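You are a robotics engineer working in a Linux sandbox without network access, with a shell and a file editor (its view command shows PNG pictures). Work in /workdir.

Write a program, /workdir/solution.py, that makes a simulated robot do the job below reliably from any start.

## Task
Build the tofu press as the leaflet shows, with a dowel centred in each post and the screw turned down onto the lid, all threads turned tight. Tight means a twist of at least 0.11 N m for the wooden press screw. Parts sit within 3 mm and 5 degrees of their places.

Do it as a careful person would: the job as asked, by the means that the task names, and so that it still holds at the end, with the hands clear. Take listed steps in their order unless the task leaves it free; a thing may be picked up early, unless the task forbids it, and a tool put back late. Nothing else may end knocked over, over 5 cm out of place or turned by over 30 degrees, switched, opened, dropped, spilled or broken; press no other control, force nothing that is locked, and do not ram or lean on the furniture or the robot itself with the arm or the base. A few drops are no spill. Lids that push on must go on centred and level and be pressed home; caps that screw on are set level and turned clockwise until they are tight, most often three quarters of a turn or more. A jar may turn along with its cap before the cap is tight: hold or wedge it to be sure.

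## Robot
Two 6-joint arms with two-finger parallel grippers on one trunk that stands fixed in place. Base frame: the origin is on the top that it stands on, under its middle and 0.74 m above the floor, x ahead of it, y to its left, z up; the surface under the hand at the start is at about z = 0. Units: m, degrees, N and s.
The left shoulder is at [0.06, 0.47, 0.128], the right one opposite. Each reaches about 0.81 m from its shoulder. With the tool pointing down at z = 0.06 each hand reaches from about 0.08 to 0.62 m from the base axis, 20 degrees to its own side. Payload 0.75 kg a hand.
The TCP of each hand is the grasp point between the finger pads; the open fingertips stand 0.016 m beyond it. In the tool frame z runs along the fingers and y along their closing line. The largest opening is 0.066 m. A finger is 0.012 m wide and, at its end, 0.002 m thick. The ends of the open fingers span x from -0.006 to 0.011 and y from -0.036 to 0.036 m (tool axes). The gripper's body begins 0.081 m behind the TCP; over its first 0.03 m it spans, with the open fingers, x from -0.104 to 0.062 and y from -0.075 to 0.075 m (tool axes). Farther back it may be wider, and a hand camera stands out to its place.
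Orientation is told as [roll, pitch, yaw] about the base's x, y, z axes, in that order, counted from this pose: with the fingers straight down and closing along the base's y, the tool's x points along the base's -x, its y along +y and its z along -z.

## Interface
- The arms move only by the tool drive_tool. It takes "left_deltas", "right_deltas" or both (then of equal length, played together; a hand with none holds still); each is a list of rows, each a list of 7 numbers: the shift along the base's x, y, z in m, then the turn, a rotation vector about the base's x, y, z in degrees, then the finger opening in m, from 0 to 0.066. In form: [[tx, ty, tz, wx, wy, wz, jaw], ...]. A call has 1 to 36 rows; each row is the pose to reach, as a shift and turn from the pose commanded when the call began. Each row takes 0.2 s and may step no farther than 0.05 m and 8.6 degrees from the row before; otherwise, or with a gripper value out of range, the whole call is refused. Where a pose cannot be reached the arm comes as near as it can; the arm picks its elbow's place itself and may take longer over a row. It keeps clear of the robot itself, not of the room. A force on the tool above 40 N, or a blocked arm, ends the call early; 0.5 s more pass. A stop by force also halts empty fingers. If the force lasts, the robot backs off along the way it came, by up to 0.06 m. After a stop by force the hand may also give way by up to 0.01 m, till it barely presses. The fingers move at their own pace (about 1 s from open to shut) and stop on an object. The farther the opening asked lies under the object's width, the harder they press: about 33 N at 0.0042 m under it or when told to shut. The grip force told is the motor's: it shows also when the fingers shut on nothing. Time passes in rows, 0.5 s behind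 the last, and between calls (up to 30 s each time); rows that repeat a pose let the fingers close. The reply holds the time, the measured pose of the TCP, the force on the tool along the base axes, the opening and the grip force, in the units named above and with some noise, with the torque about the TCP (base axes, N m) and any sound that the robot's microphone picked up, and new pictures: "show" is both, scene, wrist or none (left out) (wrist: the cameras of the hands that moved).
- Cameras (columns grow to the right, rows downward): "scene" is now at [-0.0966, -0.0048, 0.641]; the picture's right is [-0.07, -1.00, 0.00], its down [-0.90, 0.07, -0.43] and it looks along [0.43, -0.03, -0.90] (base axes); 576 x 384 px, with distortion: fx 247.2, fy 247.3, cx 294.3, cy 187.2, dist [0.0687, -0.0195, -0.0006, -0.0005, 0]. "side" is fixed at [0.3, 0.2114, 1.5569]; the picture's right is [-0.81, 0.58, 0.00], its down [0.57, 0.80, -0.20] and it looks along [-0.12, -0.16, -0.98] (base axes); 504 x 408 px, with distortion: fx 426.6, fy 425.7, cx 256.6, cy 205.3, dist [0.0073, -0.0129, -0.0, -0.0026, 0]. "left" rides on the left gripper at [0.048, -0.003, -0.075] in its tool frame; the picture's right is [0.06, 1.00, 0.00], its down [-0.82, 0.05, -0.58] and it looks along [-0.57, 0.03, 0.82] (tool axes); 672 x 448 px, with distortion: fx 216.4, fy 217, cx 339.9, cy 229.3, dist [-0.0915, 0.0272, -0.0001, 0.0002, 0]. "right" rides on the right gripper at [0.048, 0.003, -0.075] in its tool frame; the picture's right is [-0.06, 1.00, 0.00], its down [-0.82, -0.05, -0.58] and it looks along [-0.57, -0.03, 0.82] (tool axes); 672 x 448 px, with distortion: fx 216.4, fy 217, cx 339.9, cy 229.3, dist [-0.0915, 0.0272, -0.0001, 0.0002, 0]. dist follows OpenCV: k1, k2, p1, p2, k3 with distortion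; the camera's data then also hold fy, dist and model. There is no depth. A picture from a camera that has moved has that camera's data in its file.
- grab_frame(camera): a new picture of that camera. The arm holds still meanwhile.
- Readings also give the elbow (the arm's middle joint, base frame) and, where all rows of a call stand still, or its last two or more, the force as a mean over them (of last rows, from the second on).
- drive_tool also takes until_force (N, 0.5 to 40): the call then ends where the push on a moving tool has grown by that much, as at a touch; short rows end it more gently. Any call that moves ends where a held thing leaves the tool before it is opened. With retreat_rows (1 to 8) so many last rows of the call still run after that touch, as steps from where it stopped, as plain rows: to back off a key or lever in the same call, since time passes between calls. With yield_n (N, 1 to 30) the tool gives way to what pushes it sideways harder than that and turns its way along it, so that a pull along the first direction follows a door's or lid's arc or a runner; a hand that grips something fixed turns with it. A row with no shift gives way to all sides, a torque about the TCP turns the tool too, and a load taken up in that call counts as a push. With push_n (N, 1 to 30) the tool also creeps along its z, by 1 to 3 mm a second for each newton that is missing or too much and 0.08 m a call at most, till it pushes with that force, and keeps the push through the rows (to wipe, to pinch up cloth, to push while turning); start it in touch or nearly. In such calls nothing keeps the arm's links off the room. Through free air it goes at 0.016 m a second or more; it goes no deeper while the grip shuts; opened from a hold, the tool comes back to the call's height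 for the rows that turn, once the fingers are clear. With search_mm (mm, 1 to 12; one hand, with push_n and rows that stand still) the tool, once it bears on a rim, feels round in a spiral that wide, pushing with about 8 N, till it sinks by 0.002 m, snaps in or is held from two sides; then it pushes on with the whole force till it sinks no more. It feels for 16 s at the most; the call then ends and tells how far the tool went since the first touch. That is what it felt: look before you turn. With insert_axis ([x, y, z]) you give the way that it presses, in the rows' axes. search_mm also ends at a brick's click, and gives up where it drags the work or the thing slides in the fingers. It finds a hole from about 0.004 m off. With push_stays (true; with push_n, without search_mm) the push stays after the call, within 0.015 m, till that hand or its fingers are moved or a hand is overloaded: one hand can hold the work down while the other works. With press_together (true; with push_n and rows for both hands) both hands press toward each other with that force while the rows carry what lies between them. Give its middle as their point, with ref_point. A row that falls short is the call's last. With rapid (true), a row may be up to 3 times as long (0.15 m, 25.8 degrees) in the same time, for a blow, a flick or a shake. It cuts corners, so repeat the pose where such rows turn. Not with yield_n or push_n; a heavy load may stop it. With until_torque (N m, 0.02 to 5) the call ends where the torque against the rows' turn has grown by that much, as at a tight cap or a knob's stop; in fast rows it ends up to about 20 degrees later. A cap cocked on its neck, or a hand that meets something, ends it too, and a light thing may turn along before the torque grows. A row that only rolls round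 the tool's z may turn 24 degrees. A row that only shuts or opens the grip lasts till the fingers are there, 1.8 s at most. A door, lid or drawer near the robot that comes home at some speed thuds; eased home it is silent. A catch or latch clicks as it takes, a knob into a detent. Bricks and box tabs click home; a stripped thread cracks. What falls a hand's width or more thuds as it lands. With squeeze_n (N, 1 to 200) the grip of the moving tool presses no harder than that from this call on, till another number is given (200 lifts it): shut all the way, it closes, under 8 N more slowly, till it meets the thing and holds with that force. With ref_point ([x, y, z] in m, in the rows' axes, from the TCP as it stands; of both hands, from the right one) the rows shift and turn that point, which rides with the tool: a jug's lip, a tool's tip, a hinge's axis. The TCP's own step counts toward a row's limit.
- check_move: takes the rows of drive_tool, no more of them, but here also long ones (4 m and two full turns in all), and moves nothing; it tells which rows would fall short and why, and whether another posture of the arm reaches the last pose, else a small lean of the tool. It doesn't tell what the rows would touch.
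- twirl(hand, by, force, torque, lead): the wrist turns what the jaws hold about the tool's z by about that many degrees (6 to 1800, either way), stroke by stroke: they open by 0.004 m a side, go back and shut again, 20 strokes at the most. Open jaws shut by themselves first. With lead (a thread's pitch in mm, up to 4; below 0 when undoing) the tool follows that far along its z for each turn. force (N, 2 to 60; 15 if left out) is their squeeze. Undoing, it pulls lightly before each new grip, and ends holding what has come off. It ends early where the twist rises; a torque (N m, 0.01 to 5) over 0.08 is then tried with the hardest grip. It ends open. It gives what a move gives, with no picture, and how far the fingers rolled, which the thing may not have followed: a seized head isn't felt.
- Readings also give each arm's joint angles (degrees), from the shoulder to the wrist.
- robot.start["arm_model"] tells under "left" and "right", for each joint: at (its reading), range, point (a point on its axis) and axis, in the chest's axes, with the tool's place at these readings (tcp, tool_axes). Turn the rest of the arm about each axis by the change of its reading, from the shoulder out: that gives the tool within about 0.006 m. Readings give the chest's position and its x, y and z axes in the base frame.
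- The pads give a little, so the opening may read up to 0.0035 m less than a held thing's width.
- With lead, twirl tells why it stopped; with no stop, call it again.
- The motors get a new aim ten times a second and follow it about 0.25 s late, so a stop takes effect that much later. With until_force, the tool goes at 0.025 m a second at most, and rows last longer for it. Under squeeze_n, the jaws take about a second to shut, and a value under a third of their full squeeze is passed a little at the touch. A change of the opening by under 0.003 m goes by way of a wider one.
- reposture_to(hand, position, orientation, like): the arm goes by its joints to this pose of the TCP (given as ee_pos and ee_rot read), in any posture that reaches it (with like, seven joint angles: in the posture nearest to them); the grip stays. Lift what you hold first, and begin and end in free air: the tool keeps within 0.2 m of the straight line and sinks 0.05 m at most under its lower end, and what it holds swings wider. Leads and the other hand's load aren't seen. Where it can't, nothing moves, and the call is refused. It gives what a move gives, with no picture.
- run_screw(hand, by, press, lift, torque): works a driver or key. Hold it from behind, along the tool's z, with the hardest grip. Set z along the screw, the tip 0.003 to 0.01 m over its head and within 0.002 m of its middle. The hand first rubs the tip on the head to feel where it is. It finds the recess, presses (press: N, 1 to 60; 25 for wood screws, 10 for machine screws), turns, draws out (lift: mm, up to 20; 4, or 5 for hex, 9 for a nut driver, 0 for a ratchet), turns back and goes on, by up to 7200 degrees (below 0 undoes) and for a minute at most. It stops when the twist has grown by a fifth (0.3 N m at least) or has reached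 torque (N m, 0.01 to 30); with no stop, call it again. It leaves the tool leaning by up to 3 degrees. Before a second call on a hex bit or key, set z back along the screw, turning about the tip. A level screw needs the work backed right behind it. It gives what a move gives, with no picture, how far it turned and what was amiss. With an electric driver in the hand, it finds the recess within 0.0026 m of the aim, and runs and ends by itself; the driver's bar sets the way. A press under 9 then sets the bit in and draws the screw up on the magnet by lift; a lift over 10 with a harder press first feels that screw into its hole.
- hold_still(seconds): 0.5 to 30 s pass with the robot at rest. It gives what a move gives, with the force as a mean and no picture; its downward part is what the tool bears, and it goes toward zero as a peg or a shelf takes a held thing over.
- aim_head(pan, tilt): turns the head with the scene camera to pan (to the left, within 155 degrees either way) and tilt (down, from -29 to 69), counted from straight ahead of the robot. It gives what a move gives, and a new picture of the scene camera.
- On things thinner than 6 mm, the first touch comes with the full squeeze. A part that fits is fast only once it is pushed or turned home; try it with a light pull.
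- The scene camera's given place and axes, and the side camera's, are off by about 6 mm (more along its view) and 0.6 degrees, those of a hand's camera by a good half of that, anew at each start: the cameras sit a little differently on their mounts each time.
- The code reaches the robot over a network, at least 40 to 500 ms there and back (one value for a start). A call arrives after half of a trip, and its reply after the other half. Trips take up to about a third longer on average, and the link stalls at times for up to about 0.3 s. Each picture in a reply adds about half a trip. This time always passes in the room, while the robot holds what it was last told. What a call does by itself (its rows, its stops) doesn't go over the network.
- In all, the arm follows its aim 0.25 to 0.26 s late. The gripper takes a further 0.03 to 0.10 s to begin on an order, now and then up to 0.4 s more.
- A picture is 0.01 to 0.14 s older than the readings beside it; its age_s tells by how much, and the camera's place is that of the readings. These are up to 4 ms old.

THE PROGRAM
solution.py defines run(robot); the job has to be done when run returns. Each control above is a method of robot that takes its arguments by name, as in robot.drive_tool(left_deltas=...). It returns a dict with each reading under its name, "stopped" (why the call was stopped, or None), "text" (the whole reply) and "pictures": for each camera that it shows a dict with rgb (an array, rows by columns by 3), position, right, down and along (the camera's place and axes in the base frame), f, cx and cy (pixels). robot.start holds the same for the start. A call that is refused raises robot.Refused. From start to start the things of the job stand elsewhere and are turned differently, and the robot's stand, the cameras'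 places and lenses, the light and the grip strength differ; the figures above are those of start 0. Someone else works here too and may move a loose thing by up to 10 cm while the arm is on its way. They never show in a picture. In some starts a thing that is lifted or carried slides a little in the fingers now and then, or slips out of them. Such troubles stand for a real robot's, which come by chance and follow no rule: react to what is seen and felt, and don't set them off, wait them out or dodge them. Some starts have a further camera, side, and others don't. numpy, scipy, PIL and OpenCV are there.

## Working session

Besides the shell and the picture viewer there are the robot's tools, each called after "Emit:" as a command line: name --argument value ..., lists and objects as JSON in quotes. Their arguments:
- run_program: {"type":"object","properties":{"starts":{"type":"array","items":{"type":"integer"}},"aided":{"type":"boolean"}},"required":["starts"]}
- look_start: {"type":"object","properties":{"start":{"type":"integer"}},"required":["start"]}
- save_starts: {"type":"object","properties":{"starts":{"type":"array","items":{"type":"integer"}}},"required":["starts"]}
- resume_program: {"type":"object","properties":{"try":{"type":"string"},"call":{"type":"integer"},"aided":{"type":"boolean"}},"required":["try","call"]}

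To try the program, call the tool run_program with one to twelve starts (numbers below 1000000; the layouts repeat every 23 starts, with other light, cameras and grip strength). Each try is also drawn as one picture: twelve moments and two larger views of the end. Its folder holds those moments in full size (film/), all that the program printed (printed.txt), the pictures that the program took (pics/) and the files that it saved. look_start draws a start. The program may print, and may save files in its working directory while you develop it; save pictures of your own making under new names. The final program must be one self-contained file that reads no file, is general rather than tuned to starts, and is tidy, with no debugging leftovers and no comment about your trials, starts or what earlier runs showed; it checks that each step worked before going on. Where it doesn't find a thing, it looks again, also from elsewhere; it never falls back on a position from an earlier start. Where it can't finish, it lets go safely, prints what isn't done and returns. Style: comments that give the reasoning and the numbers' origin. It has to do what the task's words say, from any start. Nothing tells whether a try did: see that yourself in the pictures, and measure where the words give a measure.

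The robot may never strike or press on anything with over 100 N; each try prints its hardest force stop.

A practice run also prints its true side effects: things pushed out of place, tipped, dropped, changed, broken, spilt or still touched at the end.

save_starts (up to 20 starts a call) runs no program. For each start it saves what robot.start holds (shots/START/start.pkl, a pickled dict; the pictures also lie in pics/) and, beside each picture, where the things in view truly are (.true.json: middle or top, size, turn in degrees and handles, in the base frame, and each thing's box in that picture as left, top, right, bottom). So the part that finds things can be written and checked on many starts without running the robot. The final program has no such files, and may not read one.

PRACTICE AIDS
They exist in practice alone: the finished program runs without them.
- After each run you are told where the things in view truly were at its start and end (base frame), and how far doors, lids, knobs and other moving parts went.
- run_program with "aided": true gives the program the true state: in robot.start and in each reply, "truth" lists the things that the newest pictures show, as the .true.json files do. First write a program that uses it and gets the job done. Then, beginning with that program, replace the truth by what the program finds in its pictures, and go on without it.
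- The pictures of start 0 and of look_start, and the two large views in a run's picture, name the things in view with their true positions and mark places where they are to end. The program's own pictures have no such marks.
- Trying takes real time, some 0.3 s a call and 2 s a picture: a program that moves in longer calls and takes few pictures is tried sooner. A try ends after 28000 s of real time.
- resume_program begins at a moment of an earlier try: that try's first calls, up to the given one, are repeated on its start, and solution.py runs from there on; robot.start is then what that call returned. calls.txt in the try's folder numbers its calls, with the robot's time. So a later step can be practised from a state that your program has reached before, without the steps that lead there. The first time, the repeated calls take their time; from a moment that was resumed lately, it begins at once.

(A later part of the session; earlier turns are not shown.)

```bash
cd /workdir; cat dev/p1_*.py dev/p2_*.py
```

```text
import copy
import itertools
import math

import cv2
import numpy as np
from scipy import ndimage
from scipy.spatial import cKDTree
from scipy.spatial.transform import Rotation

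cv2.setNumThreads(1)
DEG = math.pi / 180
X, Y, Z = np.eye(3)


# ---------------------------------------------------------------- poses
# A pose is a 4 x 4 matrix; a twist is [shift, rotation vector] in m and rad.

def turn(vector):
    return cv2.Rodrigues(np.asarray(vector, float))[0]


def turn_of(matrix):
    return Rotation.from_matrix(matrix).as_rotvec()


def pose(place=(0, 0, 0), rot=(0, 0, 0)):
    """A pose from a place and either a rotation vector or a rotation matrix."""
    out = np.eye(4)
    out[:3, :3] = turn(rot) if np.ndim(rot) == 1 else rot
    out[:3, 3] = place
    return out


def inv(T):
    return pose(-T[:3, :3].T @ T[:3, 3], T[:3, :3].T)


def apply(T, points):
    return np.asarray(points, float) @ T[:3, :3].T + T[:3, 3]


def shifted(T, shift):
    return pose(T[:3, 3] + shift, T[:3, :3])


def nudged(T, twist):
    """T shifted, and turned about its own origin, along the outer frame's axes."""
    return pose(T[:3, 3] + twist[:3], turn(twist[3:]) @ T[:3, :3])


def gap(A, B):
    """The twist that nudges B onto A."""
    return np.r_[A[:3, 3] - B[:3, 3], turn_of(A[:3, :3] @ B[:3, :3].T)]


def skew(v):
    return np.array([[0, -v[2], v[1]], [v[2], 0, -v[0]], [-v[1], v[0], 0]])


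def norm(v):
    return float(np.linalg.norm(v))


def unit(v):
    return np.asarray(v, float) / (norm(v) + 1e-12)


def yaw_of(T):
    return math.atan2(T[1, 0], T[0, 0])


def spread(mm, degrees):
    """Six standard deviations from millimetres and degrees (one value or three each)."""
    return np.r_[np.broadcast_to(mm, 3) * 1e-3, np.broadcast_to(degrees, 3) * DEG]


# ---------------------------------------------------------------- shapes

def rectangle(half_u, half_v, u=0.0, v=0.0):
    return [(u - half_u, v - half_v), (u + half_u, v - half_v), (u + half_u, v + half_v), (u - half_u, v + half_v)]


def circle(radius, u=0.0, v=0.0, corners=20):
    return [(u + radius * math.cos(a), v + radius * math.sin(a)) for a in np.arange(corners) * 2 * math.pi / corners]


def mirrored(half):
    """A closed outline from its right half, given from bottom to top."""
    return list(half) + [(-u, v) for u, v in half[::-1]]


class Shape:
    """A part as the cameras see it (points on its edges) and as a solid (boxes). Given in mm, kept in m."""

    SPACING = 3.5
    # How far a round part stands out from its boxes, in m.
    ROUND = 0.0
    PLANES = {"z": np.eye(3), "y": np.array([X, Z, -Y]), "x": np.array([Y, Z, X])}

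    def __init__(self):
        self.lines, self.solids = [], []

    def outline(self, corners, axis, level, side, hole=False):
        """The rim of a face that looks along +axis or -axis (side); the corners run anticlockwise."""
        frame = self.PLANES[axis]
        for a, b in zip(corners, corners[1:] + corners[:1]):
            out = unit([b[1] - a[1], a[0] - b[0], 0]) * (-1 if hole else 1)
            face = np.array([0, 0, side]) @ frame
            self.lines.append((np.r_[a, level] @ frame, np.r_[b, level] @ frame, face,
                               face if hole else out @ frame, False))

    def walls(self, corners, axis, low, high, hole=False, smooth=False):
        """The upright edges of a prism. On a round one only those that make its silhouette count."""
        frame = self.PLANES[axis]
        for a, b, c in zip(corners[-1:] + corners[:-1], corners, corners[1:] + corners[:1]):
            n1, n2 = (unit([q[1] - p[1], p[0] - q[0], 0]) @ frame * (-1 if hole else 1) for p, q in ((a, b), (b, c)))
            self.lines.append((np.r_[b, low] @ frame, np.r_[b, high] @ frame, n1, n2, smooth or n1 @ n2 > 0.9))

    def prism(self, corners, axis, low, high, smooth=False):
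        self.outline(corners, axis, high, 1)
        self.outline(corners, axis, low, -1)
        self.walls(corners, axis, low, high, smooth=smooth)

    def box(self, x, y, z, colour):
        self.solids.append((x, y, z, colour))

    def finish(self, *stances):
        """Stances are the turns from upright, in degrees about x and y, in which the part can also lie."""
        self.stances = [np.array([*tip, 0]) * DEG for tip in ((0, 0),) + stances]
        rows = []
        for a, b, n1, n2, smooth in self.lines:
            count = max(1, round(norm(b - a) / self.SPACING))
            rows += [np.r_[(a + (b - a) * (k + 0.5) / count) * 1e-3, unit(b - a), n1, n2, smooth] for k in range(count)]
        rows = np.array(rows)
        self.points, self.tangents, self.normal_a, self.normal_b = (rows[:, k:k + 3] for k in (0, 3, 6, 9))
        self.smooth, self.size = rows[:, 12] > 0, np.abs(self.points).max(0)
        spans = np.array([s[:3] for s in self.solids], float) * 1e-3
        self.centres, self.halves = spans.mean(2), np.abs(spans[..., 1] - spans[..., 0]) / 2
        # Points on the edges and faces that stand for the part when it is carried past other things.
        faces = [centre + half * spot for centre, half in zip(self.centres, self.halves)
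                 for spot in itertools.product(*(np.linspace(-1, 1, 2 + int(h / 0.008)) for h in np.minimum(half, 0.15)))
                 if np.abs(spot).max() == 1]
        skin = np.vstack([self.points, faces])
        self.skin = skin[np.unique(np.rint(skin / 0.009), axis=0, return_index=True)[1]]
        self.low, self.high = (self.centres - self.halves).min(0), (self.centres + self.halves).max(0)
        self.bulk = np.average(self.centres, axis=0, weights=self.halves.prod(1))
        self.colours = np.array([s[3] for s in self.solids])
        return self


# ---------------------------------------------------------------- the parts
# Sizes in mm, measured in close pictures of the parts. Each origin is the middle of the part's bounding box,
# and z is up when the part sits in the finished press.

PALE, YELLOW, RED, BROWN, BLUE, TABLE, PAPER, UNKNOWN = range(8)


def base_shape():
    s = Shape()
    end = [(130, -85), (130, -15), (126.5, -11.5), (98.6, -11.5), (98.6, 11.5), (126.5, 11.5), (130, 15), (130, 85)]
    s.prism(end + [(-u, -v) for u, v in end], "z", 2.2, 20)
    s.box((-98.6, 98.6), (-14, 14), (2.2, 20), PALE)
    for k in (-1, 1):
        s.outline(rectangle(80.75, 5.7, 0, k * 45.05), "z", 20, 1, hole=True)
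        runner = rectangle(127, 12, 0, k * 68)
        s.outline(runner, "z", -20, -1)
        s.walls(runner, "z", -20, 2.2)
        s.box((-127, 127), (k * 56, k * 80), (-20, 2.2), BROWN)
        s.box((-130, 130), (k * 13, k * 85), (2.2, 20), PALE)
    for u, v in itertools.product(range(-40, 41, 20), (-24, 0, 24)):
        s.outline(circle(2.2, u, v, 8), "z", 20, 1, hole=True)
    return s.finish()


def long_shape():
    s = Shape()
    s.prism(mirrored([(78, -30), (80, -28), (80, 30), (65.7, 30), (65.7, 2.2), (54.3, 2.2), (54.3, 30)]), "y", -5, 5)
    s.box((-80, 80), (-5, 5), (-29.5, 2.2), YELLOW)
    s.box((-54.3, 54.3), (-5, 5), (1, 30), YELLOW)
    for k in (-1, 1):
        s.box((k * 65.7, k * 80), (-5, 5), (1, 30), YELLOW)
        for u, v in itertools.product((-36, -12, 12, 36), (-12, 8)):
            s.outline(circle(1.8, u, v, 8), "y", k * 5, k, hole=True)
    return s.finish((90, 0), (-90, 0), (180, 0))


def short_shape():
    s = Shape()
    s.prism(mirrored([(37.3, -27.5), (39.3, -24), (39.3, 0.4), (50.7, 0.4), (50.7, -24), (52.7, -27.5), (65, -27.5),
                      (65, 27.5)]), "y", -5, 5)
    s.box((-65, 65), (-5, 5), (0.4, 27.5), RED)
    s.box((-39.3, 39.3), (-5, 5), (-27, 1.4), RED)
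    for k in (-1, 1):
        s.box((k * 50.7, k * 65), (-5, 5), (-27, 1.4), RED)
        for u, v in itertools.product((-22, 0, 22), (-14.5, 5.5)):
            s.outline(circle(1.8, u, v, 8), "y", k * 5, k, hole=True)
    return s.finish((90, 0), (-90, 0), (180, 0))


def lid_shape():
    s = Shape()
    s.prism(mirrored([(51.5, -38.5), (53.5, -36.5), (53.5, 36.5), (51.5, 38.5)]), "z", -37.5, -25.5)
    s.prism(rectangle(19.7, 17.3), "z", -25.5, 37.5)
    s.box((-52.5, 52.5), (-37.5, 37.5), (-37.5, -25.5), YELLOW)
    s.box((-19.7, 19.7), (-17.3, 17.3), (-25.5, 37.5), PALE)
    for u, v in itertools.product((-38, 38), (-22, 0, 22)):
        s.outline(circle(1.8, u, v, 8), "z", -25.5, 1, hole=True)
    return s.finish((90, 0), (-90, 0), (0, 90), (0, -90), (180, 0))


def post_shape():
    s = Shape()
    s.prism(mirrored([(20, -82), (20, -69), (11, -66.5), (11, -48.2), (20, -48.2), (20, 32), (10, 32), (10, 78.5),
                      (8, 82)]), "x", -13, 13)
    for k in (-1, 1):
        s.outline(circle(6.5, 0, 59.5, 16), "y", k * 10, k, hole=True)
    for half, low, high in ((20, -82, -69), (11, -70, -47), (20, -48.2, 32), (10, 31, 81)):
        s.box((-13, 13), (-half, half), (low, high), PALE)
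    return s.finish((90, 0), (-90, 0), (0, 90), (0, -90), (60, 0), (-60, 0), (0, 60), (0, -60))


def beam_shape():
    s = Shape()
    s.prism(mirrored([(136.3, -22), (140, -18.3), (140, 18.3), (136.3, 22)]), "z", -15, 7)
    for k in (-1, 1):
        s.outline(rectangle(13.8, 10.75, k * 112.2), "z", 7, 1, hole=True)
        s.outline(rectangle(13.8, 10.75, k * 112.2), "z", -15, -1, hole=True)
    s.outline(circle(12.3, corners=24), "z", -15, -1, hole=True)
    s.prism(circle(21.8, corners=32), "z", 7, 15, smooth=True)
    s.outline(circle(12.6, corners=24), "z", 15, 1, hole=True)
    s.box((-138, 138), (-22, 22), (-15, 7), RED)
    s.box((-15, 15), (-15, 15), (7, 11), PALE)
    return s.finish((90, 0), (-90, 0), (180, 0))


def dowel_shape():
    s = Shape()
    s.ROUND = 0.002
    s.walls(circle(6), "y", -35.5, 35.5, smooth=True)
    for k in (-1, 1):
        s.outline(circle(4.7, corners=12), "y", k * 37, k)
    s.box((-4.2, 4.2), (-36, 36), (-4.2, 4.2), BROWN)
    return s.finish()


def screw_shape():
    s = Shape()
    s.ROUND = 0.007
    angles = np.arange(36) * 10 * DEG
    radii = 20.7 + 1.3 * np.cos(6 * angles)
    s.prism(list(zip(radii * np.cos(angles), radii * np.sin(angles))), "z", 17, 36, smooth=True)
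    s.outline(circle(11.6), "z", -39, -1)
    s.walls(circle(11.6), "z", -39, 17, smooth=True)
    s.box((-14, 14), (-14, 14), (17, 39), PALE)
    s.box((-7.5, 7.5), (-7.5, 7.5), (-39, 17), PALE)
    return s.finish((80, 0), (-80, 0), (180, 0))


def leaflet_shape():
    """An A3 sheet that leans back by 30 degrees on a stand; the origin is under the middle of its lower edge."""
    s = Shape()
    corners = [np.array(corner) for corner in ((0, -210, 6.5), (0, 210, 6.5), (148, 210, 264), (148, -210, 264))]
    s.lines = [(a, b, unit([-0.87, 0, 0.5]), unit([0.87, 0, -0.5]), False) for a, b in zip(corners, np.roll(corners, 1, 0))]
    s.box((0, 195), (-210, 210), (0, 5), PAPER)
    for step in np.arange(20) / 20:
        s.box((148 * step + 1, 148 * step + 12), (-210, 210), (258 * step, 258 * step + 13), PAPER)
    return s.finish()


def block_shape(*boxes):
    """Something that is only kept clear of, not looked for."""
    s = Shape()
    s.outline(rectangle(1, 1), "z", 0, 1)
    for box in boxes:
        s.box(*box, BLUE)
    return s.finish()


def rack_board_shape():
    """The left board with its four racks; the origin is on its top, and x points to the robot's right."""
    return block_shape(((-150, 150), (-130, 130), (-10, 0)),
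                       *(((-103, -22), (y - 12, y + 12), (0, 14)) for y in (-90, -30, 30, 90)))


def cradle_board_shape():
    """The right board with two ribs, four cradles, a round socket and two square ones."""
    return block_shape(((-150, 150), (-130, 130), (-10, 0)), ((-104, -66), (66, 104), (0, 26)),
                       *(((x - 4, x + 4), (-122, -78), (0, 13)) for x in (-70, 70)),
                       *(((x - 13, x + 13), (y - 4, y + 4), (0, 17)) for x in (-100, -30) for y in (-37, 8)),
                       *(((x - 21, x + 21), (60, 114), (0, 14)) for x in (38, 118)))


def room_shape():
    """In the robot's frame: the wall on its left, its trunk with the trunk's foot, and the arms' feet."""
    return block_shape(((-400, 900), (610, 700), (0, 900)), ((-150, 25), (-25, 25), (0, 900)), ((-50, 50), (-50, 50), (0, 70)),
                       *(((-100, 160), (y - 100, y + 100), (0, 15)) for y in (-470, 470)),
                       *(((-100, 130), (y - 70, y + 70), (0, 80)) for y in (-470, 470)),
                       *(((-100, 105), (y - 55, y + 55), (0, 150)) for y in (-470, 470)))


# Corners of one finger in the tool's frame, y counted from the pad outwards, triangulated from the hand's pictures.
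FINGER = dict(tip=(8.48, 0.3, 15.54), back=(-1.53, 0.05, 14.67), root=(-25.06, 6.61, -50.88), strut=(6.82, 3.91, -24.91),
              knee=(10.54, 6.06, -44.21), heel=(18.31, 6.98, -52.25), foot=(14.9, 7.48, -56.32),
              sole=(-4.88, 7.23, -56.45), flank=(16.55, 20.27, -25.95))
FINGER_EDGES = ("tip", "back"), ("back", "root"), ("strut", "knee"), ("knee", "heel"), ("foot", "sole"), ("tip", "flank")
# Two hulls that cover a finger and its carriage in the picture.
FINGER_HULLS = (list(FINGER.values()) + [(20, 27, -37), (-30, 8, -62)],
                [(20, 27, -37), (22, 50, -40), (20, 80, -47), (-5, 75, -65), (-30, 8, -62), (20, 6, -66)])


def fingers_shape(opening):
    s = Shape()
    s.SPACING = 1.2
    for k in (-1, 1):
        face = unit([0.5, -0.3 * k, -0.8])
        for edge in FINGER_EDGES:
            a, b = ((np.array(FINGER[name]) + [0, 500 * opening, 0]) * [1, k, 1] for name in edge)
            s.lines.append((a, b, face, -face, False))
    s.box((0, 1), (0, 1), (0, 1), BROWN)
    return s.finish()
```

```bash
cd /workdir; cat dev/p3_*.py
```

```text
# ---------------------------------------------------------------- fitting shapes to pictures

class Body:
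    """Something with a pose that a fit may change: a part, a pair of fingers or a camera."""

    def __init__(self, T, shape=None):
        self.T, self.shape = T, shape

    def nudge(self, change):
        self.T = nudged(self.T, change)


class View(Body):
    """A picture with its camera; the pose's axes are the picture's right, its down and its line of sight."""

    def __init__(self, picture):
        axes = np.array([picture["right"], picture["down"], picture["along"]], float).T
        super().__init__(pose(picture["position"], Rotation.from_matrix(axes).as_matrix()))
        self.rgb = np.ascontiguousarray(picture["rgb"][..., :3])
        self.focal = np.array([picture["f"], picture.get("fy", picture["f"])], float)
        self.centre = np.array([picture["cx"], picture["cy"]], float)
        self.dist = np.asarray(picture.get("dist", np.zeros(5)), float)
        self.size = np.array(self.rgb.shape[1::-1])
        self.hidden, self.screens = np.zeros(self.rgb.shape[:2], bool), []

    def project(self, points, slopes=False):
        """Pixels of points in the room and whether they are in the picture; also d(pixel)/d(point) if asked."""
        local = (points - self.T[:3, 3]) @ self.T[:3, :3]
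        depth = np.maximum(local[..., 2], 1e-3)
        x, y = local[..., 0] / depth, local[..., 1] / depth
        k1, k2, p1, p2, k3 = self.dist
        # The lens polynomial folds back far outside the picture, so it is held constant there.
        r2 = np.minimum(x * x + y * y, 4.0 if k2 > 0 else 2.2)
        gain = 1 + r2 * (k1 + r2 * (k2 + r2 * k3))
        pixels = np.stack([x * gain + 2 * p1 * x * y + p2 * (r2 + 2 * x * x),
                           y * gain + 2 * p2 * x * y + p1 * (r2 + 2 * y * y)], -1) * self.focal + self.centre
        inside = (local[..., 2] > 0.015) & (pixels > 3).all(-1) & (pixels < self.size - 4).all(-1)
        if not slopes:
            return pixels, inside
        rise = 2 * (k1 + 2 * k2 * r2)
        a, b, c = gain + rise * x * x, rise * x * y, gain + rise * y * y
        slope = np.stack([np.stack([a, b, -a * x - b * y], -1), np.stack([b, c, -b * x - c * y], -1)], -2)
        return pixels, inside, slope * self.focal[:, None] / depth[..., None, None] @ self.T[:3, :3].T

    def rays(self, pixels):
        matrix = np.array([[self.focal[0], 0, self.centre[0]], [0, self.focal[1], self.centre[1]], [0, 0, 1]])
        flat = cv2.undistortPoints(np.asarray(pixels, float).reshape(-1, 1, 2), matrix, self.dist)[:, 0]
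        return np.c_[flat, np.ones(len(flat))] @ self.T[:3, :3].T

    def at(self, layer, pixels):
        """A per-pixel layer read at the nearest pixels."""
        u, v = (np.clip(pixels[..., k] + 0.5, 0, self.size[k] - 1).astype(int) for k in (0, 1))
        return layer[v, u]

    def sees(self, points, owner, bodies, margin=0.0012):
        """Which of the owner's points are in the picture with no other solid before them."""
        pixels, seen = self.project(points)
        seen &= ~self.at(self.hidden, pixels)
        for body in [*bodies, *self.screens]:
            index = np.flatnonzero(seen)
            if len(index):
                seen[index] = ~blocked(self.T[:3, 3], points[index], body, -0.0004 if body is owner else margin)
        return seen


def blocked(eye, points, body, margin):
    """Which lines from the eye to the points pass through the body's boxes, grown by the margin."""
    start = (apply(inv(body.T), eye) - body.shape.centres).astype(np.float32)
    way = ((points - eye) @ body.T[:3, :3]).astype(np.float32)
    half = (body.shape.halves + margin).astype(np.float32)
    enter, leave = 0.0, 1.0
    for k in range(3):
        rate = 1 / (way[:, k, None] + 1e-9)
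        t1, t2 = (-half[:, k] - start[:, k]) * rate, (half[:, k] - start[:, k]) * rate
        enter, leave = np.maximum(enter, np.minimum(t1, t2)), np.minimum(leave, np.maximum(t1, t2))
    return (enter < leave).any(1)


class Edges:
    """A body's edge points that one view should show, with the steps in colour found across each of them."""

    def __init__(self, view, body, bodies, reach):
        self.view, self.body = view, body
        shape, R = body.shape, body.T[:3, :3]
        sight = apply(inv(body.T), view.T[:3, 3]) - shape.points
        sight /= np.linalg.norm(sight, axis=1, keepdims=True)
        a, b = (sight * shape.normal_a).sum(1), (sight * shape.normal_b).sum(1)
        rim = a * b < 0
        index = np.flatnonzero(np.where(shape.smooth, rim, np.maximum(a, b) > 0.03))
        index = index[view.sees(apply(body.T, shape.points[index]), body, bodies)]
        pixels, _, slope = view.project(apply(body.T, shape.points[index]), True)
        along = (slope @ (shape.tangents[index] @ R.T)[..., None])[..., 0]
        length = np.linalg.norm(along, axis=1)
        along /= length[:, None] + 1e-9
        self.index, self.pixels, self.rim = index, pixels, rim[index]
        self.normals = along[:, ::-1] * [1, -1]
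        # Points closer than 3 px share their pixels and count for less.
        self.share = np.minimum(length * shape.SPACING * 1e-3 / 3, 1)
        if len(index) == 0:
            self.offsets = self.strength = np.zeros((0, 1))
            return
        steps = np.arange(-reach - 2, reach + 3)
        grid = (pixels[:, None] + steps[:, None] * self.normals[:, None]).astype(np.float32)
        profile = sum(cv2.remap(view.rgb, grid + (k * along[:, None]).astype(np.float32), None, cv2.INTER_LINEAR,
                                borderMode=cv2.BORDER_REPLICATE).astype(np.float32) for k in (-1.5, -0.5, 0.5, 1.5)) / 4
        step = (profile[:, 2:] - profile[:, :-2]) / 2
        grey = step.mean(2)
        # Grain and shade change mostly the brightness, so a change of hue weighs more.
        size = np.sqrt(grey ** 2 + 2 * ((step - grey[..., None]) ** 2).sum(2))
        left, mid, right = size[:, :-2], size[:, 1:-1], size[:, 2:]
        peak = (mid > left) & (mid >= right) & ~view.at(view.hidden, grid[:, 2:-2])
        self.offsets = steps[2:-2] + np.clip((left - right) / (2 * (left - 2 * mid + right) - 1e-6), -0.5, 0.5)
        # A step of 5 % of the brightness per pixel is a sure edge; grain and noise stay under half of that.
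        contrast = mid / (profile[:, 2:-2].mean(2) + 30) / 0.05
        self.strength = peak * contrast ** 3 / (1 + contrast ** 3)

    def match(self, blur):
        """Each point's distance in pixels to the steps near it, its weight, and the distance's slope in the room."""
        points = apply(self.body.T, self.body.shape.points[self.index])
        pixels, _, slope = self.view.project(points, True)
        apart = self.offsets - ((pixels - self.pixels) * self.normals).sum(1)[:, None]
        odds = self.strength * np.exp(-0.5 * (apart / blur) ** 2)
        total = odds.sum(1)
        return ((odds * apart).sum(1) / (total + 1e-9), self.share * total / (total + 0.15),
                (self.normals[:, None] @ slope)[:, 0], points)

    def information(self, origin):
        """How much these points would tell of a twist about the origin, were they all found to within a pixel."""
        _, _, slope, points = self.match(1)
        slope = np.c_[slope, np.cross(points - origin, slope)]
        return slope.T @ (self.share[:, None] * slope)

    def support(self, blur=0.9):
        """The share of the points that lie on an edge, and how many points there are."""
        count = self.share.sum()
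        return (self.match(blur)[1].sum() * 1.15 / count if count else 0.0), count


class Tie:
    """A belief that a body has the pose T in another's frame (None: the room), with deviations along that frame."""

    def __init__(self, body, parent, T, deviations):
        self.body, self.parent, self.T = body, parent, T
        self.weight = np.diag(1 / deviations ** 2) if np.ndim(deviations) == 1 else np.linalg.inv(deviations)

    def miss(self):
        frame = np.eye(4) if self.parent is None else self.parent.T
        own = np.kron(np.eye(2), frame[:3, :3].T)
        other = -own
        other[:3, 3:] = frame[:3, :3].T @ skew(self.body.T[:3, 3] - frame[:3, 3])
        return gap(inv(frame) @ self.body.T, self.T), [(self.body, own), (self.parent, other)]


class Fit:
    """Moves the tied bodies and cameras until the bodies' edges lie on the pictures' edges (Gauss-Newton).

    The search across each edge narrows from round to round; `others` only hide things.
    """

    def __init__(self, views, bodies, ties, others=(), reaches=(8, 4, 2)):
        self.ties, self.free = ties, list(dict.fromkeys(tie.body for tie in ties))
        self.slot = {body: slice(6 * k, 6 * k + 6) for k, body in enumerate(self.free)}
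        solids = list(bodies) + list(others)
        for reach in reaches:
            self.edges = [Edges(view, body, solids, reach) for view in views for body in bodies
                          if view in self.slot or body in self.slot]
            self.edges = [edges for edges in self.edges if len(edges.index)]
            for blur in reach * np.array([0.6, 0.45, 0.35, 0.35]):
                self.step(max(blur, 0.8))

    def step(self, blur):
        size = 6 * len(self.free)
        normal, pull = np.zeros((size, size)), np.zeros(size)

        def add(terms, weigh, wanted):
            terms = [(self.slot[body], slope) for body, slope in terms if body in self.slot]
            for rows, slope in terms:
                weighted = weigh(slope).T
                pull[rows] += weighted @ wanted
                for columns, other in terms:
                    normal[rows, columns] += weighted @ other

        for edges in self.edges:
            apart, weight, slope, points = edges.match(blur)
            # Neighbouring points err alike, hence a deviation well above a single step's.
            weight = weight[:, None] / (0.6 + 0.5 * blur) ** 2
            add([(body, sign * np.c_[slope, np.cross(points - body.T[:3, 3], slope)])
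                 for body, sign in ((edges.body, 1), (edges.view, -1))], lambda s: weight * s, apart)
        for tie in self.ties:
            miss, terms = tie.miss()
            add(terms, lambda s: tie.weight @ s, -miss)
        self.covariance = np.linalg.inv(normal)
        change = self.covariance @ pull
        for body in self.free:
            body.nudge(change[self.slot[body]])

    def support(self, body=None, view=None):
        pairs = [edges.support() for edges in self.edges if body in (None, edges.body) and view in (None, edges.view)]
        count = sum(n for _, n in pairs)
        return sum(share * n for share, n in pairs) / max(count, 1e-9), count

    def weakest(self, body):
        """The support for the body's place along the direction in which it has the least: a part slid along
        its length keeps its long edges on the picture's, but not its ends."""
        found, wanted = 1e-3 * np.eye(3), 1e-3 * np.eye(3)
        for edges in self.edges:
            if body in (None, edges.body):
                _, weight, slope, _ = edges.match(0.9)
                slope /= np.linalg.norm(slope, axis=1, keepdims=True)
                found += 1.15 * slope.T @ (weight[:, None] * slope)
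                wanted += slope.T @ (edges.share[:, None] * slope)
        return float(np.linalg.eigvals(np.linalg.solve(wanted, found)).real.min())

    def quality(self, body=None):
        """From 0 to 1: how well a body's edges lie on the pictures', marked down where only few are in sight."""
        support, count = self.support(body)
        return (support + self.weakest(body)) / 2 * count / (count + 10) if count else 0.0

    def doubt(self, body, parent=None):
        """The covariance of a body's pose in another's frame."""
        slope = np.zeros((6, len(self.covariance)))
        for each, part in Tie(body, parent, np.eye(4), np.ones(6)).miss()[1]:
            if each in self.slot:
                slope[:, self.slot[each]] = part
        return slope @ self.covariance @ slope.T
```

```bash
cd /workdir; cat dev/p4_*.py dev/p5_*.py
```

```text
# ---------------------------------------------------------------- the arms

# Link lengths and the bend of the upper arm, worked out from robot.start["arm_model"].
UPPER, FORE, WRIST, CRANK = 0.30594, 0.3, 0.1997, math.atan2(0.06, 0.3)
FLANGE = np.array([[0, 0, 1.0], [0, 1, 0], [-1, 0, 0]])
DOWN = np.diag([-1.0, 1, -1])
# The joint ranges, less room for the friction lead; the wrist stays bent, away from its singular pose.
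LOWEST = np.array([-150, -75, 28, -150, 12, -168]) * DEG
HIGHEST = np.array([150, 65, 168, 150, 121, 168]) * DEG
OPEN = 0.066


def spin(axis, angles):
    """Rotation matrices about one of the base's axes, for an array of angles."""
    K, angles = skew(axis), np.asarray(angles)[..., None, None]
    return np.eye(3) + np.sin(angles) * K + (1 - np.cos(angles)) * (K @ K)


def forward(shoulder, q):
    """The tool's pose, the elbow and the wrist for joint angles (any leading dimensions)."""
    waist = spin(Z, q[..., 0])
    elbow = shoulder + UPPER * (waist @ spin(Y, q[..., 1] + CRANK))[..., 2]
    fore = waist @ spin(Y, q[..., 1] + q[..., 2] - math.pi / 2)
    wrist = elbow + FORE * fore[..., 0]
    T = np.zeros(q.shape[:-1] + (4, 4))
    T[..., :3, :3] = fore @ spin(X, q[..., 3]) @ spin(Y, q[..., 4]) @ spin(X, q[..., 5]) @ FLANGE
    T[..., :3, 3], T[..., 3, 3] = wrist + WRIST * T[..., :3, 2], 1
    return T, elbow, wrist


def inverse(shoulder, T):
    """The joint angles, elbow up. Beyond reach the arm comes out straight, which is outside the range above."""
    w = T[..., :3, 3] - WRIST * T[..., :3, 2] - shoulder
    d = np.linalg.norm(w, axis=-1)
    rise = np.arccos(np.clip((UPPER ** 2 + d * d - FORE ** 2) / (2 * UPPER * d), -1, 1))
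    bend = np.arccos(np.clip((d * d - UPPER ** 2 - FORE ** 2) / (2 * UPPER * FORE), -1, 1))
    waist = np.arctan2(w[..., 1], w[..., 0])
    lean = np.arctan2(np.hypot(w[..., 0], w[..., 1]), w[..., 2]) - rise - CRANK
    fore = spin(Z, waist) @ spin(Y, lean + bend + CRANK - math.pi / 2)
    M = np.swapaxes(fore, -1, -2) @ T[..., :3, :3] @ FLANGE.T
    return np.stack([waist, lean, bend + CRANK, np.arctan2(M[..., 1, 0], -M[..., 2, 0]),
                     np.arccos(np.clip(M[..., 0, 0], -1, 1)), np.arctan2(M[..., 0, 1], M[..., 0, 2])], -1)


def leeway(q):
    """How far the joint that is nearest to the end of its range is from it."""
    return np.minimum(q - LOWEST, HIGHEST - q).min(-1)


def moments(q):
    """The weight's moments about the joints in N m, with about 0.9 kg each in upper arm, forearm and hand."""
    q = q * [0, 1, 1, 1, 1, 1]
    T, elbow, wrist = forward(np.zeros(3), q)
    hand = 0.09 * T[..., :3, 2]
    fore = (wrist - elbow) / FORE
    twist = np.cross(hand, -Z)
    about_elbow = 1.5 * (wrist - elbow)[..., 0] + hand[..., 0]
    pitch_axis = np.cross(fore, hand) / (np.linalg.norm(np.cross(fore, hand), axis=-1, keepdims=True) + 1e-9)
    return 9 * np.stack([0 * about_elbow, about_elbow + 2.5 * elbow[..., 0], about_elbow, (twist * fore).sum(-1),
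                         (twist * pitch_axis).sum(-1), 0 * about_elbow], -1)


# How far the joints are from their readings: a fixed offset (degrees) and a sag (degrees per N m of weight).
OFFSET_SPREAD = np.array([1, 0.8, 0.8, 2.5, 2, 2.5]) * DEG
USUAL_SAG = np.array([0, -0.05, -0.02, -0.15, -0.2, 0]) * DEG
SAG_SPREAD = np.array([0.001, 0.06, 0.15, 0.4, 0.5, 0.001]) * DEG


class Numbers:
    """Six numbers that a fit may change, together with what is believed of them beforehand."""

    def __init__(self, usual, deviations):
        self.body, self.usual, self.values, self.weight = self, usual, usual.copy(), np.diag(1 / deviations ** 2)

    def nudge(self, change):
        self.values = self.values + change

    def miss(self):
        return self.values - self.usual, [(self, np.eye(6))]


class Trouble(Exception):
    """Something didn't go as planned."""


def eased(count):
    """Fractions of a move for its rows: it starts and ends at half speed, so the joints don't overshoot."""
    speeds = np.ones(count + 2)
    speeds[[0, -1]], speeds[-2] = 0.4, 0.7
    return np.cumsum(speeds) / speeds.sum()


def between(A, B, fractions):
    twist = gap(B, A)
    return np.array([nudged(A, twist * f) for f in fractions])


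class Arm:
    """One arm. Joint angles are the ones read at the motors; poses are where the tool truly is, as far as known."""

    # Friction holds each joint this far behind its command, whichever way it goes (measured, degrees).
    LAG = np.array([0.1, 0.35, 0.35, 0.18, 0.25, 0.25]) * DEG
    # Weight makes a joint rest this far below its command, per N m.
    DROOP = 0.13 * DEG

    def __init__(self, robot, name):
        self.robot, self.name, self.side = robot, name, 1 if name == "left" else -1
        self.shoulder = np.array([0.0598, 0.47 * self.side, 0.1281])
        self.offsets, self.sag = Numbers(np.zeros(6), OFFSET_SPREAD), Numbers(USUAL_SAG, SAG_SPREAD)
        self.jaw, self.held, self.grasp, self.view = OPEN, None, None, None
        self.white, self.bias = np.zeros(2), np.zeros(6)
        self.read(robot.start)
        self.command = self.aim = self.q
        self.mount = inv(forward(self.shoulder, self.q)[0]) @ View(robot.start["pictures"][name]).T

    def read(self, reply):
        rot = Rotation.from_euler("xyz", reply[self.name + "_ee_rot"], degrees=True).as_matrix() @ DOWN
        self.q = inverse(self.shoulder, pose(reply[self.name + "_ee_pos"], rot))
        self.width = reply[self.name + "_gripper_width"]

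    def true_joints(self, q):
        return q + self.offsets.values + self.sag.values * moments(q)

    def tool_at(self, q):
        return forward(self.shoulder, self.true_joints(q))[0]

    @property
    def tool(self):
        return self.tool_at(self.q)

    def joints_for(self, T):
        wanted = inverse(self.shoulder, T) - self.offsets.values
        return wanted - self.sag.values * moments(wanted - self.sag.values * moments(wanted))

    def look(self):
        self.view = HandView(self, self.robot.grab_frame(camera=self.name)["pictures"][self.name])
        return self.view

    def send(self, commands):
        """Drives through commanded joint angles, one row each, or more where a step is longer than a row may be."""
        rows = [self.command]
        for command in commands:
            last = rows[-1]
            step = gap(forward(self.shoulder, command)[0], forward(self.shoulder, last)[0])
            count = math.ceil(max(norm(step[:3]) / 0.044, norm(step[3:]) / (7.4 * DEG), 1))
            rows += [last + (command - last) * (k + 1) / count for k in range(count)]
        # 22 rows can't add up to half a turn, beyond which a rotation vector would flip.
        for first in range(1, len(rows), 22):
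            start, poses = forward(self.shoulder, self.command)[0], forward(self.shoulder, np.array(rows[first:first + 22]))[0]
            deltas = [[*(gap(T, start) / [1, 1, 1, DEG, DEG, DEG]).tolist(), float(self.jaw)] for T in poses]
            reply = self.robot.drive_tool(**{self.name + "_deltas": deltas})
            self.read(reply)
            self.command = rows[first + len(poses) - 1]
            if reply["stopped"] or "out of reach" in reply["text"]:
                # The robot then takes where the tool is for its command.
                self.command = self.aim = self.q
                raise Trouble(f"the {self.name} hand stopped: {reply['stopped'] or 'out of reach'}")

    def follow(self, path, pressing=False):
        """Moves along joint angles, leading each joint by as much as its weight and friction hold it back.

        While pressing, the path goes on from where the last one aimed, not from where the work holds the hand.
        """
        before, commands = self.aim if pressing else self.q, []
        lead = self.command - before + self.DROOP * moments(before)
        for q, load in zip(path, moments(path)):
            band = self.LAG + [0, 0.045 * DEG, 0, 0, 0, 0] * np.abs(load)
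            way, most = np.sign(q - before) * (np.abs(q - before) > 0.03 * DEG), 1.3 * band + 0.25 * DEG
            # A joint that is already pulled harder keeps its lead, so that repeated tries add up.
            lead = np.where(way == 0, np.clip(lead, -most, most), way * np.clip(way * lead, 0.85 * band, most))
            before = np.where(way == 0, before, q)
            commands.append(q - self.DROOP * load + lead)
        self.aim = path[-1]
        self.send(commands)

    def path_to(self, T, pace=0.012, start=None):
        """Joint angles along a straight line, `pace` metres (and a degree for each 3 mm of that) apart."""
        start = self.tool if start is None else start
        twist = gap(T, start)
        count = int(max(norm(twist[:3]), norm(twist[3:]) * 0.17) / pace)
        return self.joints_for(between(start, T, eased(count) if count else [1.0]))

    def line(self, T, pace=0.012, pressing=False):
        path = self.path_to(T, pace, self.tool_at(self.aim) if pressing else None)
        if leeway(path).min() < -4 * DEG or np.abs(np.diff(np.vstack([self.q, path]), axis=0)).max() > 25 * DEG:
            raise Trouble(f"the {self.name} arm can't go straight to where it should")
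        self.follow(path, pressing)

    def swing(self, corners):
        """Goes by the joints through a few postures."""
        path, last = [], self.q
        for q in corners:
            poses = self.tool_at(np.linspace(last, q, 8))
            steps = np.array([gap(B, A) for A, B in zip(poses, poses[1:])])
            count = np.maximum(np.linalg.norm(steps[:, :3], axis=1) / 0.034, np.linalg.norm(steps[:, 3:], axis=1) / (6 * DEG))
            path += list(last + (q - last) * eased(math.ceil(count.sum()))[:, None])
            last = q
        self.follow(np.array(path))

    def relax(self):
        """Takes the load off the joints, so that the hand doesn't jump when it lets go."""
        self.aim = self.q
        self.send([self.q - self.DROOP * moments(self.q)])

    def grip(self, opening):
        self.jaw = min(opening, OPEN)
        self.send([self.command] * 2)

    def resync(self):
        """Rows count from the commanded pose, which no reading tells; going to the pose just read makes it known."""
        T = forward(self.shoulder, self.q)[0]
        angles = Rotation.from_matrix(T[:3, :3] @ DOWN).as_euler("xyz", degrees=True)
        self.command = self.aim = self.q
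        try:
            self.read(self.robot.reposture_to(hand=self.name, position=T[:3, 3].tolist(), orientation=angles.tolist()))
        except self.robot.Refused:
            self.command = self.q - self.DROOP * moments(self.q)


# ---------------------------------------------------------------- the hands' cameras

class HandView(View):
    """A picture from a hand, with the joint angles and the opening at which it was taken."""

    def __init__(self, arm, picture):
        super().__init__(picture)
        # Fits of the base from all sides show the lens to differ from its data sheet by this many pixels.
        self.centre += (-0.4, -2.0)
        self.focal -= (1.7, 1.2)
        self.arm, self.q, self.width = arm, arm.q.copy(), arm.width
        self.place()

    def place(self):
        self.T = self.arm.tool_at(self.q) @ self.arm.mount
        mask = np.zeros(self.hidden.shape, np.uint8)
        for k, hull in itertools.product((-1, 1), FINGER_HULLS):
            corners = (np.array(hull) * 1e-3 + [0, self.width / 2, 0]) * [1, k, 1]
            a, b = np.triu_indices(len(corners), 1)
            points = (corners[a] + np.linspace(0, 1, 12)[:, None, None] * (corners[b] - corners[a])).reshape(-1, 3)
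            pixels = self.project(apply(self.T @ inv(self.arm.mount), points))[0]
            cv2.fillConvexPoly(mask, cv2.convexHull(np.clip(pixels, -3000, 3000).astype(np.int32)), 1)
        mask[-8:] = 1
        self.hidden = cv2.dilate(mask, np.ones((7, 7))) > 0


class Link:
    """Ties a hand's camera to where its arm's model puts it. What the model leaves out is about 1 mm and 0.2 degrees."""

    def __init__(self, view, slack=1.0):
        self.body, self.weight = view, np.diag(1 / (slack * spread(1.2, 0.22)) ** 2)

    def miss(self):
        view, arm = self.body, self.body.arm
        joints = arm.true_joints(view.q) + np.vstack([np.zeros(6), 1e-5 * np.eye(6)])
        poses = forward(arm.shoulder, joints)[0] @ arm.mount
        slope = np.array([gap(T, poses[0]) for T in poses[1:]]).T / 1e-5
        return gap(view.T, poses[0]), [(view, np.eye(6)), (arm.offsets, -slope), (arm.sag, -slope * moments(view.q))]


def find_mount(arm, views):
    """Where the camera sits on its hand, from the fingers' edges in its pictures. Returns how well they fit."""
    bare = []
    for view in views:
        bare.append(copy.copy(view))
        bare[-1].T, bare[-1].hidden = np.eye(4), np.zeros_like(view.hidden)
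    shape, told, best = fingers_shape(views[0].width), inv(arm.mount), (0, None)
    # The mount is told to within about 3 mm, which is some 10 px at the fingers, so the fit starts from all sides.
    for shift in sorted(itertools.product((0, -0.004, 0.004), repeat=3), key=norm):
        fingers = Body(shifted(told, shift), shape)
        fit = Fit(bare, [fingers], [Tie(fingers, None, told, spread(3, 0.3))], reaches=(24, 12, 6, 3, 2))
        best = max(best, (fit.support(fingers)[0], fingers.T), key=lambda pair: pair[0])
        if best[0] > 0.94:
            break
    if best[0] > 0.6:
        arm.mount = inv(best[1])
    return best[0]


def chroma(rgb):
    """Two numbers for the hue that don't depend on the brightness: log(red / green) and log(green / blue)."""
    logs = np.log(cv2.GaussianBlur(rgb.astype(np.float32), (0, 0), 0.8) + 4)
    return logs[..., :2] - logs[..., 1:], logs.max(2)


def table_colour(views):
    """The bare table's hue: blue boards lie to one side of it and wood to the other, so it is the median."""
    spots = np.mgrid[0.1:0.46:0.01, -0.5:0.5:0.01, 0:1].reshape(3, -1).T
    hues = []
    for view in views:
        pixels, seen = view.project(spots)
        hue, light = (view.at(layer, pixels) for layer in chroma(view.rgb))
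        seen &= ~view.at(view.hidden, pixels)
        hues.append(hue[seen & (light > np.percentile(light[seen], 90) - 0.7)] if seen.any() else hue[:0])
    return np.median(np.vstack(hues), axis=0)


def base_in_view(view, shape):
    """The base's pose as this one camera sees it before its arm is calibrated, or None."""
    cell, grid = 0.005, np.mgrid[-0.1:0.7:0.005, -0.4:0.4:0.005, 0.04:0.041].reshape(3, -1).T
    pixels, seen = view.project(grid)
    seen &= ~view.at(view.hidden, pixels)
    hue = view.at(chroma(view.rgb)[0], pixels) - view.arm.white
    wood = (np.where((hue[:, 0] > 0.08) & (hue.sum(1) > 0.2), 1, -1) * seen).reshape(160, 160).astype(np.float32)
    u, v = np.mgrid[-35:36, -35:36] * cell
    guesses = []
    for yaw in np.arange(0, 180, 6) * DEG:
        c, s = math.cos(yaw), math.sin(yaw)
        beyond = np.maximum(np.abs(c * u + s * v) - 0.13, np.abs(c * v - s * u) - 0.085)
        score = cv2.filter2D(wood, -1, ((beyond < 0) * 2.0 - (beyond < 0.025)).astype(np.float32),
                             borderType=cv2.BORDER_CONSTANT)
        guesses.append((score.max(), pose(grid[score.argmax()] - 0.02 * Z, yaw * Z)))
    for _, guess in sorted(guesses, key=lambda pair: -pair[0])[:3]:
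        for reaches in ((16, 8, 4, 2), (8, 4, 2)):
            base = Body(guess, shape)
            support, count = Fit([view], [base], [Tie(base, None, guess, spread(20, 4))], reaches=reaches).support(base)
            if support > 0.78 and count > 150:
                return base.T
    return None


def resting(body, height):
    """The belief that a part stands upright with its middle at this height."""
    return Tie(body, None, pose([*body.T[:2, 3], height], yaw_of(body.T) * Z), spread((30, 30, 0.3), (0.05, 0.05, 10)))


def calibrate(arms, views, base):
    """Finds the base, and each arm's joint offsets and sag, which make all cameras agree on its place.

    Returns the pictures that show the base well; with fewer than two from an arm, that arm is not calibrated.
    """
    sights = []
    for arm in arms:
        tries = ((base_in_view(view, base.shape), view) for view in views if view.arm is arm)
        sights += itertools.islice((sight for sight in tries if sight[0] is not None), 4)
    if not sights:
        return []
    middle = np.median([T[:3, 3] for T, _ in sights], axis=0)
    base.T = pose([*middle[:2], 0.02], yaw_of(sights[0][0]) * Z)
    good = []
    for T, view in sights:
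        T = T @ pose(rot=Z * math.pi * (T[:3, 0] @ base.T[:3, 0] < 0))
        # No camera is more than 8 degrees from its reading; more would be a wrong fit.
        if norm(gap(T, base.T)[3:]) < 14 * DEG and norm(gap(T, base.T)[:3]) < 0.08:
            view.T = base.T @ inv(T) @ view.T
            good.append(view)
    settings = [numbers for arm in arms for numbers in (arm.offsets, arm.sag)]
    Fit(good, [base], settings + [Link(view) for view in good] + [resting(base, 0.02)], reaches=(3, 2))
    for view in views:
        view.place()
    fit = Fit(views, [base], settings + [Link(view) for view in views] + [resting(base, 0.02)], reaches=(6, 3, 2))
    return [view for view in views if fit.support(base, view)[0] > 0.7 and fit.support(base, view)[1] > 100]
```

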